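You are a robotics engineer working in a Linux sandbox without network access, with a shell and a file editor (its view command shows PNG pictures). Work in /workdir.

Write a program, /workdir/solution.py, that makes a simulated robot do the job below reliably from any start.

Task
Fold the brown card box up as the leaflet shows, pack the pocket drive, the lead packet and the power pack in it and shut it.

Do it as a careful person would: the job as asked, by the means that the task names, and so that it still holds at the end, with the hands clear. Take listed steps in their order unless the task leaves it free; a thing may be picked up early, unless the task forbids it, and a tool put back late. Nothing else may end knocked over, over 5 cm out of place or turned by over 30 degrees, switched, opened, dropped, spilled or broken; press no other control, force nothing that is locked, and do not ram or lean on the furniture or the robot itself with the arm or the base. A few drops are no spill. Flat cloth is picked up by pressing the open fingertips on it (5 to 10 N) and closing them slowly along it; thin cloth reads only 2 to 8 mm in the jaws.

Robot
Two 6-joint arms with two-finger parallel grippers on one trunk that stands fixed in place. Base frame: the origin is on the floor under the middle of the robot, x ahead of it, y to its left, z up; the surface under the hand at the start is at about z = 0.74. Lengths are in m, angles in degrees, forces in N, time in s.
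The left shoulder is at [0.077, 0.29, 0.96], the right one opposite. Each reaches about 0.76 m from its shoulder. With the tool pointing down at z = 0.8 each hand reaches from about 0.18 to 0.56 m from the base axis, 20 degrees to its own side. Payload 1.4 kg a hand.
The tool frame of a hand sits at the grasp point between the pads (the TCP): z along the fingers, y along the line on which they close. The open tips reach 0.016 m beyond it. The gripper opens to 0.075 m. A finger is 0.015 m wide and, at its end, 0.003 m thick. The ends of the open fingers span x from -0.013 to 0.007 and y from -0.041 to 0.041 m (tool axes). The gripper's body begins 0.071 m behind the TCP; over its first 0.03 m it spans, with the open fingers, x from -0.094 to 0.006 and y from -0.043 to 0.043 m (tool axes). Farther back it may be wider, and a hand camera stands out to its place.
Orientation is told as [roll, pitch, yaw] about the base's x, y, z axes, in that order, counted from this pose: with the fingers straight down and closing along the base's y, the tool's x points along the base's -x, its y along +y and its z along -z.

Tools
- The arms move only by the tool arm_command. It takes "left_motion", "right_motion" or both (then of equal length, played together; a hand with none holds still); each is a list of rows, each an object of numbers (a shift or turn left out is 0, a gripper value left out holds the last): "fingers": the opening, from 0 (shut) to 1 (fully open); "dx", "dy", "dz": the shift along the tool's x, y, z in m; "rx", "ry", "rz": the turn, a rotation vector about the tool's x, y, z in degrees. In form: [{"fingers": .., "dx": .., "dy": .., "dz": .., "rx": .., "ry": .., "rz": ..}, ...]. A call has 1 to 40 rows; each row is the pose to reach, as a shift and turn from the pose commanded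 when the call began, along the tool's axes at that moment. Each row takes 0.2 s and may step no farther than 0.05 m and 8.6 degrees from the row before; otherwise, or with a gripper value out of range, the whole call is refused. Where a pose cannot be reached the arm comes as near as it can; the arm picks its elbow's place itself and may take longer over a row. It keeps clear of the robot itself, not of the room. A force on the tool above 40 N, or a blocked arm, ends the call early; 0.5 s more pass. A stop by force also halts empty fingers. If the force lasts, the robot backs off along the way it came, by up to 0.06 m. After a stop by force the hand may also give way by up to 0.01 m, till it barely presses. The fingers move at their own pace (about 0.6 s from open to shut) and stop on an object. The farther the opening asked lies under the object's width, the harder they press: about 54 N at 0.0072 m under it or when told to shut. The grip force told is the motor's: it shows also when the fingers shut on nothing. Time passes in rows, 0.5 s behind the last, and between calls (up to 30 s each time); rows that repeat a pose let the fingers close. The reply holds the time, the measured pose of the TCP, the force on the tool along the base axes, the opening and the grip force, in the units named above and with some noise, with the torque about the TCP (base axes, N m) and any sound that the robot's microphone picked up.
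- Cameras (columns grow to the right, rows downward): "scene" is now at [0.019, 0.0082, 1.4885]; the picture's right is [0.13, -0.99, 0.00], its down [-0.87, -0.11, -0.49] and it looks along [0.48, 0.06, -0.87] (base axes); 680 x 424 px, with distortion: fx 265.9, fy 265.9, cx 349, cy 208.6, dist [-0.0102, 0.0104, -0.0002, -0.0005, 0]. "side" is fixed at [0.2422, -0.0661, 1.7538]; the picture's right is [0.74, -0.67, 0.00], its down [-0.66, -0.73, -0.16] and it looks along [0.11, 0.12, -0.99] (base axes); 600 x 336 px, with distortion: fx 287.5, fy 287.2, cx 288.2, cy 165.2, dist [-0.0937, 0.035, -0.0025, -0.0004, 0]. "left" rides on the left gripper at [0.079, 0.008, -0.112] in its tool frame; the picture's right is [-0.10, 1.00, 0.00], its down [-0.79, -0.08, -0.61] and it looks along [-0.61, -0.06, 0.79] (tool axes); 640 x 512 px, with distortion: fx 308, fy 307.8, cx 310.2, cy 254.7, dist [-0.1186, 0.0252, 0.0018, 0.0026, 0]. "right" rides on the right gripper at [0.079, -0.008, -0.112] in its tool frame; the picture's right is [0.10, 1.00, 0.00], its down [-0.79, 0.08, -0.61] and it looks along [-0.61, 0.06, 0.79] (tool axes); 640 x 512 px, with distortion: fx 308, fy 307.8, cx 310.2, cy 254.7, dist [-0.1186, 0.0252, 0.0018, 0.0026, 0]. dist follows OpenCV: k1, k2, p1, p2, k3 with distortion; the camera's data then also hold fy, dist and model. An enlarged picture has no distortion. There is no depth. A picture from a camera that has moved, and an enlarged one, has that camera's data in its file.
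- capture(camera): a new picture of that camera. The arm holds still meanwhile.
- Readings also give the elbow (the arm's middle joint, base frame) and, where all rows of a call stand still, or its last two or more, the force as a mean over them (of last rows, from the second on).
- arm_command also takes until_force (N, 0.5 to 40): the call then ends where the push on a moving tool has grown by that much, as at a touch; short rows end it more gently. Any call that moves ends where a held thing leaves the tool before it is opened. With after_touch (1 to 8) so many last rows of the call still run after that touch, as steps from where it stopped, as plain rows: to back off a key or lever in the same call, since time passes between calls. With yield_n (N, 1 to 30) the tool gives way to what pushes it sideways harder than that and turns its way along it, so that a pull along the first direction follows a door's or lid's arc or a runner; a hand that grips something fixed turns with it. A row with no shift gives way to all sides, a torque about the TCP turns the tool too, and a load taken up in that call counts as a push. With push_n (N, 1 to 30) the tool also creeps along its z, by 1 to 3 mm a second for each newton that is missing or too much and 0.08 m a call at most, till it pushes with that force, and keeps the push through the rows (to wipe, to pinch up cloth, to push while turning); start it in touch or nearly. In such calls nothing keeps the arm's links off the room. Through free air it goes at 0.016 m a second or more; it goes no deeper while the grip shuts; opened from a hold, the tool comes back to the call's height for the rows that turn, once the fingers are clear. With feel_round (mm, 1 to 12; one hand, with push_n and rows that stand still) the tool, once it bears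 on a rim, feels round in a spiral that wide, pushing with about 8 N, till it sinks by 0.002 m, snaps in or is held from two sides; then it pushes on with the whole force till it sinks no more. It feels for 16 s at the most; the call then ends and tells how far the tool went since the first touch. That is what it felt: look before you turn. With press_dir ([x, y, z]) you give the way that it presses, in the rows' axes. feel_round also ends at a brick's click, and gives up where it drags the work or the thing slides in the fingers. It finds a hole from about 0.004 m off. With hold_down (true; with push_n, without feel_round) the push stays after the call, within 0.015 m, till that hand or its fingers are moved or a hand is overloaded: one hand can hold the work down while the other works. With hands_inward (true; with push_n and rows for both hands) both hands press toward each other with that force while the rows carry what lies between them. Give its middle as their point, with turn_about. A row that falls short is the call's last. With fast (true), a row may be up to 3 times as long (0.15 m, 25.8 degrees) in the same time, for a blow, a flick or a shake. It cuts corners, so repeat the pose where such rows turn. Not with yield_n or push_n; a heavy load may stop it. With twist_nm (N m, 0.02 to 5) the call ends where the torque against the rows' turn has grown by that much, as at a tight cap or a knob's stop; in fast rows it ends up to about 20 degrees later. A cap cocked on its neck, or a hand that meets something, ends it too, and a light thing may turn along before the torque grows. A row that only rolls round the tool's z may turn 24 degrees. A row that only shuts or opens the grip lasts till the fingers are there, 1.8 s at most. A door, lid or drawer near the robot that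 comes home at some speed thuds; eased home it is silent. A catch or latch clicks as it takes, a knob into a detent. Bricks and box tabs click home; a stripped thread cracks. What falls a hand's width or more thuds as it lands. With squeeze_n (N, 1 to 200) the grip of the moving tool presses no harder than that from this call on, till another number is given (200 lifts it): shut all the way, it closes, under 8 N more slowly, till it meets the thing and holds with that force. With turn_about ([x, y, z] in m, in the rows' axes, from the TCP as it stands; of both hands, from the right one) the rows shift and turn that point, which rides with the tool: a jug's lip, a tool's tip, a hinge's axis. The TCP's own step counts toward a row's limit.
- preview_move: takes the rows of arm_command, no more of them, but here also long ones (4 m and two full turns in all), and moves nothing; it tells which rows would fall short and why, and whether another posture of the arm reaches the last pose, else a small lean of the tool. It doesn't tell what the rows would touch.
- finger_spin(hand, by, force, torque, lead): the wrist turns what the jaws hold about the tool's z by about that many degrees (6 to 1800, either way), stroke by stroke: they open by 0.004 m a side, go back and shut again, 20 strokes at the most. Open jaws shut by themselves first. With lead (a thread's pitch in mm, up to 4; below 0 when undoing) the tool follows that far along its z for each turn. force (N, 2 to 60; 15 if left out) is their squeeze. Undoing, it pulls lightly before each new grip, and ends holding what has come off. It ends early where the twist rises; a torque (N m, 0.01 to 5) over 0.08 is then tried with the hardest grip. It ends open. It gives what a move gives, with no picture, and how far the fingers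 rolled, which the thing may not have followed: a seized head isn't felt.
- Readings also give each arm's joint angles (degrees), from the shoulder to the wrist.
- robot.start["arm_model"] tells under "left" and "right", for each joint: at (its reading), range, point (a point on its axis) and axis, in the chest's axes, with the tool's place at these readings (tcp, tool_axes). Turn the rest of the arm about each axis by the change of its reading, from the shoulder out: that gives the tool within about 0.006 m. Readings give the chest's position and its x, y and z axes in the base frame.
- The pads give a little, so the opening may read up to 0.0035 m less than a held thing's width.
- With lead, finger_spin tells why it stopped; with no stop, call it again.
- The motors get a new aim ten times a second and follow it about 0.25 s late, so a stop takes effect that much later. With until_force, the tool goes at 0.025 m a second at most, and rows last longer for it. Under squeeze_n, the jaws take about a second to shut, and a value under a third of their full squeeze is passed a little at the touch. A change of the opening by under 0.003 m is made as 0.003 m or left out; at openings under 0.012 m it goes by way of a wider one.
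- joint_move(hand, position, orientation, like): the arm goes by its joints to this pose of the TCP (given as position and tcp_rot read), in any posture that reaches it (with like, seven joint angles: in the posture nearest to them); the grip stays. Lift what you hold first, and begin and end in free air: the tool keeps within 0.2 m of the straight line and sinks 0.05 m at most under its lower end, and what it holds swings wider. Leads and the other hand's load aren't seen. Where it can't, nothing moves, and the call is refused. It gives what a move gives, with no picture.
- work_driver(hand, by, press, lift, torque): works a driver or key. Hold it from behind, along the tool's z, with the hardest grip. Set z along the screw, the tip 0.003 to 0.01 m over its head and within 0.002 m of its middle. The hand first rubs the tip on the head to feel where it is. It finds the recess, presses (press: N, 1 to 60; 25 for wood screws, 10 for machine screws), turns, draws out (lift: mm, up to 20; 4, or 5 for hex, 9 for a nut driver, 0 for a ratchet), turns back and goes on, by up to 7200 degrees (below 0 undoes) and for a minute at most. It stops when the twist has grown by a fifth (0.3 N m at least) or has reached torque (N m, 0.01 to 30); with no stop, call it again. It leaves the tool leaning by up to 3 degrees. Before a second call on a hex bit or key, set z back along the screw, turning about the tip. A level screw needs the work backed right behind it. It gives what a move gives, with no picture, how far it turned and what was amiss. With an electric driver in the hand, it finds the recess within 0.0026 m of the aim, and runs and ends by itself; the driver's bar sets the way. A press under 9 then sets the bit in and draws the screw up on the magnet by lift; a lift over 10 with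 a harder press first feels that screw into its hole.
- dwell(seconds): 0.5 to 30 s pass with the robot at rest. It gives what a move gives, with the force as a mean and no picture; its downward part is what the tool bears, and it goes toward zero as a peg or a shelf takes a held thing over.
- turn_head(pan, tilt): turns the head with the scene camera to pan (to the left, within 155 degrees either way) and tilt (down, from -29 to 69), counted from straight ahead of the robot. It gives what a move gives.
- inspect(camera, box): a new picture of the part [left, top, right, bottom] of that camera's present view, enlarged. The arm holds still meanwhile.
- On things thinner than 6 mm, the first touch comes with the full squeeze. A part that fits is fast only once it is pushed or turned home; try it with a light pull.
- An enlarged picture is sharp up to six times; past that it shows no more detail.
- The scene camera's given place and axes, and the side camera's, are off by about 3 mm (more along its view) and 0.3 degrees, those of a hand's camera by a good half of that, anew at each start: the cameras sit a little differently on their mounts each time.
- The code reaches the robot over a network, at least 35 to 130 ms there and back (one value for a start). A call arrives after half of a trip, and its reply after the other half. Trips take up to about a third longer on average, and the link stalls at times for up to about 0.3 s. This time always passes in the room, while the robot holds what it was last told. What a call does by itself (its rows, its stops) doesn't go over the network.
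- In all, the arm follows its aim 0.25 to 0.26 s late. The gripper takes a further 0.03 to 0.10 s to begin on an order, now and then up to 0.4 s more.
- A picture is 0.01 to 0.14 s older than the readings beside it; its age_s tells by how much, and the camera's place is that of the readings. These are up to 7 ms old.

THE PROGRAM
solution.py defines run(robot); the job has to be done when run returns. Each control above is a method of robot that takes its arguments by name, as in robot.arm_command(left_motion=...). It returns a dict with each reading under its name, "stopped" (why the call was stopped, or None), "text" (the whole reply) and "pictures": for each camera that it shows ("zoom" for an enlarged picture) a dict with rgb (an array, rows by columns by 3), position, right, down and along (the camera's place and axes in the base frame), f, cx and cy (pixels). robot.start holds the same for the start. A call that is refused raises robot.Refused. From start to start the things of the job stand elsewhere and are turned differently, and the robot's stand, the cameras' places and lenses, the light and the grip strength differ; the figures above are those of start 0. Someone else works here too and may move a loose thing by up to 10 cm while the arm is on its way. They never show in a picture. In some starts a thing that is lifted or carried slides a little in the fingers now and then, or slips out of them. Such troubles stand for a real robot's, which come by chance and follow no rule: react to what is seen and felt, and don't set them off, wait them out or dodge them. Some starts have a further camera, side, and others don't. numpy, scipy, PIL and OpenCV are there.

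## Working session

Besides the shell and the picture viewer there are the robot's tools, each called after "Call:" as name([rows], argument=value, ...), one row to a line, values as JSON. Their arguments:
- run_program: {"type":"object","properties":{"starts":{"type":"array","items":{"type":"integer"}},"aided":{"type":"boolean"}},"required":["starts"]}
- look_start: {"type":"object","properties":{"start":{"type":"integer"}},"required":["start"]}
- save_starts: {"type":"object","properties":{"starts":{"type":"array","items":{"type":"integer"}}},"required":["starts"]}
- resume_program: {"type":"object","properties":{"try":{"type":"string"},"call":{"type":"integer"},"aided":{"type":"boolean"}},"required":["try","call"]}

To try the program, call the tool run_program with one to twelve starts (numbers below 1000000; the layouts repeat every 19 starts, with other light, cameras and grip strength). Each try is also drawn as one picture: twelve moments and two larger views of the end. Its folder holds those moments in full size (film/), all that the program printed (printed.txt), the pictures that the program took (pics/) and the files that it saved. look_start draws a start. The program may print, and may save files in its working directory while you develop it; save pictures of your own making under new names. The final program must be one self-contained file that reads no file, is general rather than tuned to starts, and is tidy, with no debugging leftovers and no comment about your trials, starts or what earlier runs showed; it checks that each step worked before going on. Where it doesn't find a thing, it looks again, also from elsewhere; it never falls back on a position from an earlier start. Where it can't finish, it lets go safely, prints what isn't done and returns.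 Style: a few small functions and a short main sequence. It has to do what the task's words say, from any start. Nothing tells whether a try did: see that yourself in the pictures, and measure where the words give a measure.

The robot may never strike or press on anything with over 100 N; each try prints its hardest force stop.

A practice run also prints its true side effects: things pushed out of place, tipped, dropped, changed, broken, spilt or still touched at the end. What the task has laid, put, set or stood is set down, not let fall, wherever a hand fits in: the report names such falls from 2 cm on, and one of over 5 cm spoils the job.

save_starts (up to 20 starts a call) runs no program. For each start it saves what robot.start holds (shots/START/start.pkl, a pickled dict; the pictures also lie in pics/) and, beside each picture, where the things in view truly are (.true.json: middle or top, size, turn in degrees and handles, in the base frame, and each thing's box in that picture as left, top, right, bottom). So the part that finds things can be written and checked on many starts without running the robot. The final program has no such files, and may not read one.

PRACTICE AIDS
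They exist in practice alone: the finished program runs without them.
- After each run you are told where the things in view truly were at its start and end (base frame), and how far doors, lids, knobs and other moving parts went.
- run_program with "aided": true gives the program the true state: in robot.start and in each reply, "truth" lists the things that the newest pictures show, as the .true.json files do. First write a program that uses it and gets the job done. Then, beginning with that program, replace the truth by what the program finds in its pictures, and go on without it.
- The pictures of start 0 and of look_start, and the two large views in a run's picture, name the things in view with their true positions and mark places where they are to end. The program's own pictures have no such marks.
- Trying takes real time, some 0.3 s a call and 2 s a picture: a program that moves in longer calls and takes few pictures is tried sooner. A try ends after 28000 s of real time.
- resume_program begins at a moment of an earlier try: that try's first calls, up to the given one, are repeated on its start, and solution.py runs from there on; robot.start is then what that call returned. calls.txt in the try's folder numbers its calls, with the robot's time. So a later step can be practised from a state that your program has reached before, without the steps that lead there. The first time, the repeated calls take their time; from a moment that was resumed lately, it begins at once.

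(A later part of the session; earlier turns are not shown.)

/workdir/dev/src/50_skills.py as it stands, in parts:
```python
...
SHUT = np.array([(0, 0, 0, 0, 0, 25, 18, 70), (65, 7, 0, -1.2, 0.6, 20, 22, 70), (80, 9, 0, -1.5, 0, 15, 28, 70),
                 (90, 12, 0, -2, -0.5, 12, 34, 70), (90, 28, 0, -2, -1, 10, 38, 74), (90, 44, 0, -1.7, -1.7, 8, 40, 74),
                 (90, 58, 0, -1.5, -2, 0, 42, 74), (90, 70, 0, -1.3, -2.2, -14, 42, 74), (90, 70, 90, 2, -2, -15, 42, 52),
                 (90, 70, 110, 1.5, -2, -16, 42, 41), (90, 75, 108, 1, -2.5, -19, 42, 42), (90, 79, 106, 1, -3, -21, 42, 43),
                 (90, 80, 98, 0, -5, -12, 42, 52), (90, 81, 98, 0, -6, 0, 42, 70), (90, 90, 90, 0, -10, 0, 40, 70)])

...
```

View /tmp/s.png

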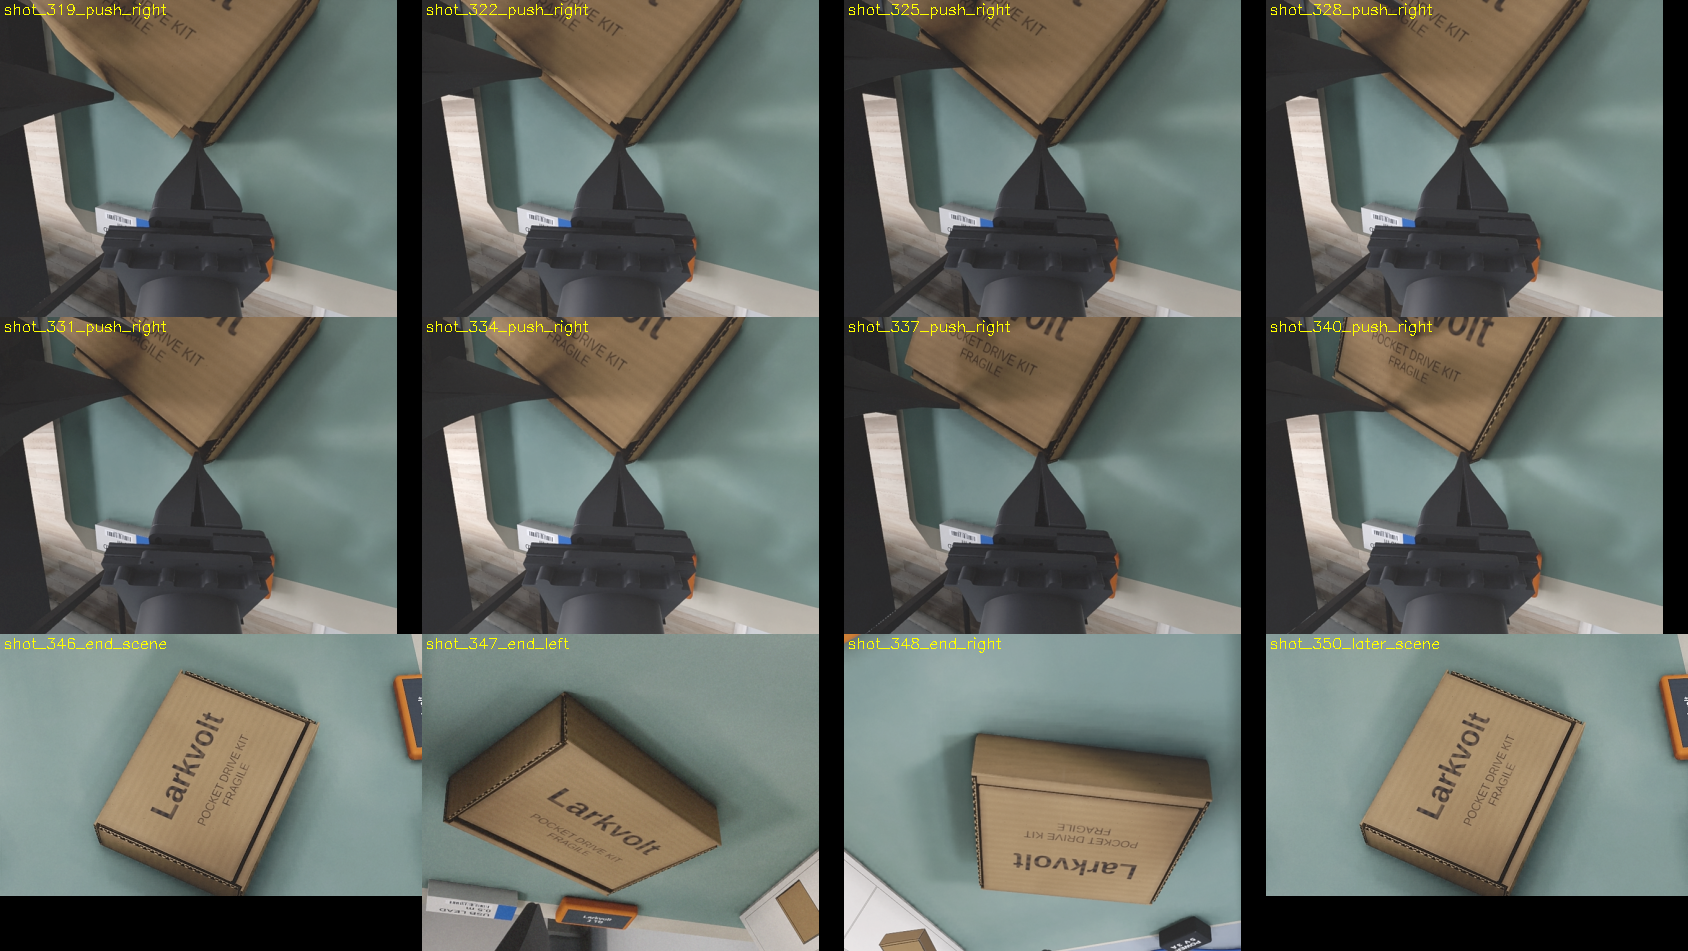

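```bash
cd /workdir
python - <<'E'
p='dev/src/50_skills.py'; s=open(p).read()
s=s.replace("""(90, 75, 108, 1, -2.5, -19, 42, 42), (90, 79, 106, 1, -3, -21, 42, 43),
                 (90, 80, 98, 0, -5, -12, 42, 52), (90, 81, 98, 0, -6, 0, 42, 70), (90, 90, 90, 0, -10, 0, 40, 70)])""","""(90, 75, 108, 1, -2.5, -18, 42, 42), (90, 79, 104, 1, -3, -17, 42, 43),
                 (90, 80, 95, 0, -5, -2, 42, 48), (90, 81, 95, 0, -5, 0, 42, 74), (90, 89, 90, 0, -7, 0, 40, 74)])""")
open(p,'w').write(s)
E
cat dev/src/40_vision.py
```

```text
# ---------------------------------------------------------------- seeing

def project(lens, camera, points):
    local = (points - camera[:3, 3]) @ camera[:3, :3]
    return local[..., :2] / np.maximum(local[..., 2:], 0.01) * lens['f'] + (lens['cx'], lens['cy'])


class View:
    """A picture as brightness, redness and yellowness beyond the mat's; blank behind the arms."""

    def __init__(self, picture, camera, balls):
        self.lens, self.camera = picture, camera
        logs = np.log(cv2.GaussianBlur(picture['rgb'].astype(np.float32), (0, 0), 0.9) + 6)
        self.colour = logs @ np.float32([[1 / 3, 1, 0], [1 / 3, -1, 1], [1 / 3, 0, -1]])
        green = (self.colour[..., 2] - self.colour[..., 1] > 0.17) & (self.colour[..., 1] < 0) & (self.colour[..., 0] > 4)
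        self.colour -= np.median(self.colour[green], 0) if green.mean() > 0.02 else np.float32((4.8, -0.18, 0.06))
        depths = (balls[:, :3] - camera[:3, 3]) @ camera[:3, 2]
        for ball, depth in zip(balls, depths):
            if depth > 2.5 * ball[3] + 0.02:
                centre = self.pixels(ball[:3]).astype(int).tolist()
                cv2.circle(self.colour, centre, int((ball[3] + 0.003) / depth * picture['f']), [np.nan] * 3, -1)

    def pixels(self, points):
        return project(self.lens, self.camera, points)

    def sample(self, pixels):
        return cv2.remap(self.colour, pixels.astype(np.float32), None, cv2.INTER_LINEAR, borderValue=[np.nan] * 3)


def take_view(rig, camera, points):
    """A picture of the part of a camera's field that holds these points."""
    frame = rig.head if camera == 'scene' else rig.arms[camera].camera(rig.joints(camera))
    lens = rig.lenses[camera]
    pixels, size = project(lens, frame, points), np.array(lens['rgb'].shape[1::-1])
    half = size * min((np.ptp(pixels, axis=0) / size).max() * 0.55, 0.5)
    middle = np.clip((pixels.min(0) + pixels.max(0)) / 2, half, size - half)
    reply = rig.robot.inspect(camera=camera, box=np.r_[middle - half, middle + half].astype(int).tolist())
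    balls = np.concatenate([rig.arms[hand].balls(rig.tool(hand), rig.opening[hand])[1] for hand in HANDS])
    return View(reply['pictures']['zoom'], frame, balls)


def outline_samples(step=0.005):
    """Points along each panel's outline, with the panel's number and the outward direction."""
    samples = []
    for number, (*_, outline) in enumerate(PANELS.values()):
        sense = np.sign(cv2.contourArea(outline.astype(np.float32), True))
        for a, b in zip(outline, np.roll(outline, -1, 0)):
            count = int(np.linalg.norm(b - a) / step)
            outward = unit(((b - a)[1], (a - b)[0], 0)) * sense
            samples += [(number, (*(a + (b - a) * (k + 0.5) / count), CARD / 2), outward) for k in range(count)]
    return [np.array(column) for column in zip(*samples)]


OWNER, OUTLINE, OUTWARD = outline_samples()


def outline_points(frames, local=OUTLINE):
    frames = np.array(list(frames.values()))[OWNER]
    return np.einsum('nij,nj->ni', frames[:, :3, :3], local) + frames[:, :3, 3]


def visible_edges(view, frames, blockers):
    """Which outline samples show as edges, where on the card they lie, their pixels and normals."""
    axes = np.array(list(frames.values()))[OWNER, :3, :3]
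    points, outward = outline_points(frames), np.einsum('nij,nj->ni', axes, OUTWARD)
    sight = view.camera[:3, 3] - points
    face = np.sign((sight * axes[:, :, 2]).sum(1)) * ((sight * outward).sum(1) < 0)
    local = OUTLINE + np.outer(face, Z * CARD / 2)
    blocks = [panel_block(name, frame) for name, frame in frames.items()] + list(blockers)
    into, halves = inv(np.array([block[0] for block in blocks])), np.array([block[1] for block in blocks])[:, None]
    covered = (np.abs(carry(into, points + outward * 0.0035)) < halves).all(-1)
    start = carry(into, points + unit(sight) * 0.005)
    ray = carry(into, view.camera[:3, 3])[:, None] - start + 1e-12
    a, b = (halves - start) / ray, (-halves - start) / ray
    covered |= np.maximum(np.minimum(a, b).max(-1), 0) < np.minimum(np.maximum(a, b).min(-1), 1)
    covered[OWNER, np.arange(len(OWNER))] = False
    points = outline_points(frames, local)
    pixels = view.pixels(points)
    along = view.pixels(points + np.cross(axes[:, :, 2], outward) * 0.001) - pixels
    normals = unit(along[:, ::-1] * (1, -1) + 1e-9)
    normals *= np.sign((normals * (view.pixels(points + outward * 0.001) - pixels)).sum(1))[:, None]
    return ~covered.any(0), local, pixels, normals


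def like_card(colour):
    return ramp(np.abs(colour[..., 1] - 0.38), 0.17, 0.11) * ramp(colour[..., 2], 0.04, 0.12)


def edge_strength(view, pixels, normals, reach):
    """For each whole offset along the normals, how much the picture looks like an edge of card."""
    offsets = np.arange(-reach - 3, reach + 4)
    colours = view.sample(pixels[:, None] + normals[:, None] * offsets[:, None])
    step = np.linalg.norm((colours[:, 2:-4] - colours[:, 4:-2]) * (0.6, 2, 1), axis=-1)
    return like_card(colours[:, :-6]) * step / (step + 0.12)


def fit_edges(views, scene, spread, reaches, blockers=()):
    """Fit the values that `scene` turns into panel frames; also give the share of edges found."""
    values = np.zeros(len(spread))
    for reach in reaches:
        frames, matches, expected = scene(values), [], 0
        for view in views:
            shown, local, pixels, normals = visible_edges(view, frames, blockers)
            strength = edge_strength(view, pixels, normals, reach)
            shown &= np.isfinite(strength[:, reach])
            strength = np.nan_to_num(strength)
            best = (strength * (1 - 0.3 * np.linspace(-1, 1, 2 * reach + 1) ** 2))[:, 1:-1].argmax(1) + 1
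            before, peak, after = np.take_along_axis(strength, best[:, None] + [-1, 0, 1], 1).T
            offset = best - reach + np.clip((before - after) / (2 * (before + after - 2 * peak) - 1e-6), -1, 1)
            found = shown & (peak > 0.35)
            matches.append((view, found, local, (pixels + normals * offset[:, None])[found], normals[found]))
            expected += shown.sum()

        def residual(values):
            frames = scene(values)
            return np.concatenate([((view.pixels(outline_points(frames, local)[found]) - goal) * normals).sum(1)
                                   for view, found, local, goal, normals in matches])

        misfit, scale = residual(values), reach / 3
        slope = np.array([residual(values + step) - misfit for step in np.diag(spread) * 1e-3]).T * 1e3
        change = np.zeros(len(spread))
        for _ in range(5):
            weight = 0.1 / (scale ** 2 + (misfit + slope @ change) ** 2)
            change = -np.linalg.solve(slope.T @ (slope * weight[:, None]) + np.eye(len(spread)),
                                      slope.T @ (weight * misfit) + values / spread)
        values = values + change * spread
    return values, (np.abs(misfit + slope @ change) < 2).sum() / max(expected, 1)


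def edge_score(views, frames, blockers, reach=2):
    """How well the pictures bear out the edges of these panel frames."""
    score = 0
    for view in views:
        shown, _, pixels, normals = visible_edges(view, frames, blockers)
        score += np.nansum(edge_strength(view, pixels, normals, reach).max(1)[shown] - 0.4)
    return score


def locate(view, parts, near, reach, turns, step):
    """The level pose around `near` at which each part's silhouette stands out most in its likeness."""
    size = int((max(np.linalg.norm(corners, axis=-1).max() for _, corners in parts) * 1.2 + 0.03) / step)
    count, eye, results = int(reach / step), view.camera[:3, 3], []
    axis = np.arange(-size - count, size + count + 1) * step
    ground = np.stack(np.meshgrid(axis + near[0, 3], axis + near[1, 3], [TABLE]), -1)[:, :, 0]
    colours = view.sample(view.pixels(ground))
    pictures = [np.nan_to_num(likeness(colours)).astype(np.float32) for likeness, _ in parts]
    for angle in turns:
        fit = 1
        for picture, (_, corners) in zip(pictures, parts):
            points = carry(near @ pose(turn(Z, angle)), corners)
            shadows = eye + (points - eye) * (TABLE - eye[2]) / (points[..., 2:] - eye[2])
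            mask = np.zeros((2 * size + 1,) * 2, np.float32)
            for shadow in np.round(((shadows - near[:3, 3])[..., :2] / step + size) * 8).astype(np.int32):
                cv2.fillConvexPoly(mask, cv2.convexHull(shadow), 1.0, shift=3)
            ring = cv2.dilate(mask, np.ones((2 * round(0.006 / step) + 1,) * 2)) - mask
            fit = fit * np.maximum(cv2.matchTemplate(picture, mask / mask.sum() - ring / ring.sum(), cv2.TM_CCORR), 0)
        _, score, _, (column, row) = cv2.minMaxLoc(fit)
        results.append((score, (column - count) * step, (row - count) * step, angle))
    score, x, y, angle = max(results)
    return shifted(near @ pose(turn(Z, angle)), (x, y, 0)), score


def ramp(value, none, full):
    return np.clip((value - none) / (full - none), 0, 1)


def like_mat(colour):
    return ramp(np.hypot(colour[..., 1], colour[..., 2]), 0.14, 0.08)


def like_orange(colour):
    return ramp(colour[..., 1], 0.45, 0.6) * ramp(colour[..., 2], 0.2, 0.35)


def like_blue(colour):
    return ramp(colour[..., 1], -0.15, -0.4) * ramp(colour[..., 2], -0.2, -0.45)


def like_plain(colour):
    return ramp(np.hypot(colour[..., 1] - 0.15, colour[..., 2] + 0.08), 0.2, 0.1)


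def like_white(colour):
    return like_plain(colour) * ramp(colour[..., 0], -0.7, 0.4)


def like_black(colour):
    return np.maximum(like_plain(colour) * 0.4, ramp(colour[..., 0], -0.2, -1.4)) * (1 - like_orange(colour))


def slab(low, high, width, bottom, top):
    return np.array([list(itertools.product((low, high), (-width / 2, width / 2), (bottom, top)))]) / 1000


# Each thing's size, the score from which it counts as seen, and the parts that it is known by.
THINGS = {
    'pocket drive': ((0.098, 0.054, 0.017), 0.05, [(like_orange, slab(-48, 48, 53, 2, 16)),
                                                   (like_plain, slab(-40, 40, 42, 17, 17))]),
    'lead packet': ((0.1, 0.042, 0.022), 0.05, [(like_white, slab(-28, 50, 42, 0, 22)),
                                                (like_blue, slab(-50, -28, 42, 22, 22))]),
    'power pack': ((0.06, 0.042, 0.026), 0.05, [(like_black, slab(-30, 30, 42, 0, 26)),
                                                (like_white, slab(-21, 21, 24, 26, 26))])}


def square(frame, half, height=0.0):
    return frame[:3, 3] + np.array(list(itertools.product((-half, half), (-half, half), (0, height))))


def spot_thing(view, name, near, reach):
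    """A thing's pose on its base and its score, searched around a pose."""
    for reach, turns, step in ((reach, range(0, 360, 8), 0.003), (0.012, range(-8, 9, 2), 0.001)):
        near, score = locate(view, THINGS[name][2], near, reach, turns, step)
    return near, score


def find_blank(rig):
    """Find the flat blank and, by it, how the head's camera truly sits."""
    ahead = flat_pose(0.42, 0, 0)
    view = take_view(rig, 'scene', square(ahead, 0.33))
    rough = locate(view, [(like_card, card_corners(flat_box(np.eye(4))))], ahead, 0.2, range(-42, 43, 3), 0.003)[0]
    view = take_view(rig, 'scene', card_corners(flat_box(rough)).reshape(-1, 3))
    values, share = fit_edges([view], lambda values: panel_frames(flat_box(rough @ twist(values))),
                              [0.02, 0.02, 0.006, 0.006, 0.006, 0.1], (16, 10, 6, 4, 3), [rig.fixtures['plate']])
    if share < 0.6:
        raise Setback('the flat box is not in view')
    seen = rough @ twist(values)
    rig.box = flat_box(flat_pose(seen[0, 3], seen[1, 3], yaw_of(seen)))
    rig.head = rig.place @ inv(seen) @ rig.head
    return share


def fence_mat(rig, near, far, right, left):
    """Note the free part of the mat, and keep the hands off what stands round it."""
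    rig.mat = near, far, right, left
    rig.fixtures.update(leaflet=between((far, -1, 0), (2, 1, 1.2)),
                        poster=between((far - 0.05, left + 0.02, 0), (2, 1, 1.2)),
                        leads=between((0, left + 0.04, 0), (2, 1, TABLE + 0.01)),
                        hub=between((0, left + 0.14, 0), (2, 1, TABLE + 0.1)))


def find_mat(rig):
    """Measure the mat between its side edges and up to the leaflet behind the blank."""
    corners = card_corners(rig.box).reshape(-1, 3)
    xs, ys = (rig.place[i, 3] + np.arange(low, 0.42, 0.002) for i, low in enumerate((-0.1, -0.42)))
    ground = np.stack(np.meshgrid(xs, ys, [TABLE], indexing='ij'), -1)[:, :, 0]
    view = take_view(rig, 'scene', ground[::20, ::20].reshape(-1, 3))
    green = like_mat(view.sample(view.pixels(ground))) > 0.5
    across = ys[green[xs < corners[:, 0].max()].mean(0) > 0.15]
    middle = np.median(across[[0, -1]]) if len(across) else np.nan
    if not 0.45 < np.ptp(across if len(across) else 0) < 0.57:
        raise Setback('the mat is not in view')
    bare = green[:, np.abs(ys - middle) < 0.18].mean(1) < 0.15
    far = xs[(bare & (xs > corners[:, 0].max() - 0.01)).argmax()]
    fence_mat(rig, corners[:, 0].min(), max(far, corners[:, 0].max()), across[0], across[-1])
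    TRACE('mat', np.array(rig.mat) * 1e3)


def sighting(rig, hand, search):
    """The joints and the true pose of a hand's camera, measured on the flat blank."""
    view = take_view(rig, hand, card_corners(rig.box).reshape(-1, 3))

    def scene(values):
        return panel_frames(flat_box(view.camera @ twist(values) @ inv(view.camera) @ rig.place))

    starts = [np.radians((0, 0, 0, a, b, 0)) for a, b in itertools.product(np.arange(-search, search + 1), repeat=2)]
    first = max(starts, key=lambda values: edge_score([view], scene(values), (), 5))
    values, share = fit_edges([view], lambda values: scene(values + first), [0.012] * 3 + [0.05] * 3,
                              (24, 16, 12, 8, 6, 4, 3, 3), [rig.fixtures['plate']])
    return (rig.joints(hand), view.camera @ inv(twist(values + first))), share


def survey_poses(rig, hand, count=7):
    """Widely different tool poses from which a hand's camera sees the blank."""
    arm = rig.arms[hand]
    tools = pose(orientations(45)[0], carry(rig.place, (0.03, 0.03 * SIGN[hand], 0)), carry(arm.mount, (0, -0.09, 0.3)))
    slack, balls = arm.balls(tools, MAX_OPENING)
    tools = tools[(slack > 10) & ((tools @ arm.mount)[:, 2, 2] < -0.4)
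                  & (crowding(balls, obstacles(rig, rig.box), others=standing(rig, OTHER[hand])) <= 0)]
    joints = arm.inverse(tools)[0] * (2, 2, 2, 1, 1, 0.6)
    picks = [np.linalg.norm(joints - joints.mean(0), axis=1).argmin()]
    while len(picks) < count:
        picks.append(np.linalg.norm(joints[:, None] - joints[picks], axis=-1).min(1).argmax())
    return tools[picks[:1] + sorted(picks[1:], key=lambda k: SIGN[hand] * joints[k, 5])]


def calibrate(rig, hand):
    """Learn where a hand truly is for its readings, by looking at the blank from several poses."""
    samples = []
    for tool in survey_poses(rig, hand):
        travel(rig, hand, tool)
        rig.play()
        sample, share = sighting(rig, hand, 3 if samples else 8)
        TRACE('sight', share, mismatch(sample[1], rig.arms[hand].camera(sample[0])) * 1e3)
        if share > 0.6:
            samples.append(sample)
            misfits = rig.arms[hand].calibrate(samples)
    TRACE('misfits', misfits * 1e3, rig.arms[hand].errors * 1e3)
    travel(rig, hand, rest_pose(hand))
    if len(samples) < 4:
        raise Setback(f'the {hand} hand does not see the box')


def look_at_box(rig):
    corners = card_corners(rig.box).reshape(-1, 3)
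    points = np.concatenate([corners + 0.03 * sense for sense in (1, -1)] + [square(rig.place, 0.1, 0.07)])
    return [take_view(rig, camera, points) for camera in ('scene',) + HANDS]


def observe(rig, *creases):
    """Measure where the box is and how far its creases are bent; the named ones may be anywhere."""
    views = look_at_box(rig)
    blockers = [rig.fixtures['plate'], *rig.things.values()]

    def changed(values):
        return {'floor': rig.place @ flat_pose(*values[:3], 0),
                **{name: rig.box[name] + change for name, change in zip(CREASES, values[3:])}}

    def refine(bend, reaches):
        values, share = fit_edges(views, lambda values: panel_frames(changed(values)),
                                  [0.01, 0.01, 3] + [bend] * len(CREASES), reaches, blockers)
        rig.box = changed(values)
        return share

    if refine(0.5, (16, 10, 6)) < 0.45:
        wide = take_view(rig, 'scene', square(rig.place @ pose(place=0.07 * X), 0.3))
        shape = card_corners({**rig.box, 'floor': np.eye(4)})
        rig.box['floor'] = locate(wide, [(like_card, shape)], rig.place, 0.14, range(-45, 46, 3), 0.003)[0]
        TRACE('relocated', rig.place[:2, 3] * 1e3, yaw_of(rig.place))
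        views = look_at_box(rig)
        refine(0.5, (16, 10, 6))
    for crease in creases:
        rig.box[crease] = max(range(0, 121, 3), key=lambda angle: edge_score(
            views, panel_frames({**rig.box, crease: angle}), blockers))
    share = refine(6, (8, 5, 4, 3))
    TRACE('observe', rig, share)
    return share


def find_things(rig, names):
    view = take_view(rig, 'scene', square(rig.place @ pose(place=0.08 * X), 0.34))
    for name in names:
        size, least, _ = THINGS[name]
        frame, score = spot_thing(view, name, rig.place @ pose(place=0.08 * X), 0.36)
        TRACE('thing', name, score, frame[:2, 3] * 1e3, yaw_of(frame))
        if score < least:
            raise Setback(f'the {name} is not in view')
        rig.things[name] = shifted(frame, Z * size[2] / 2), np.array(size) / 2
```

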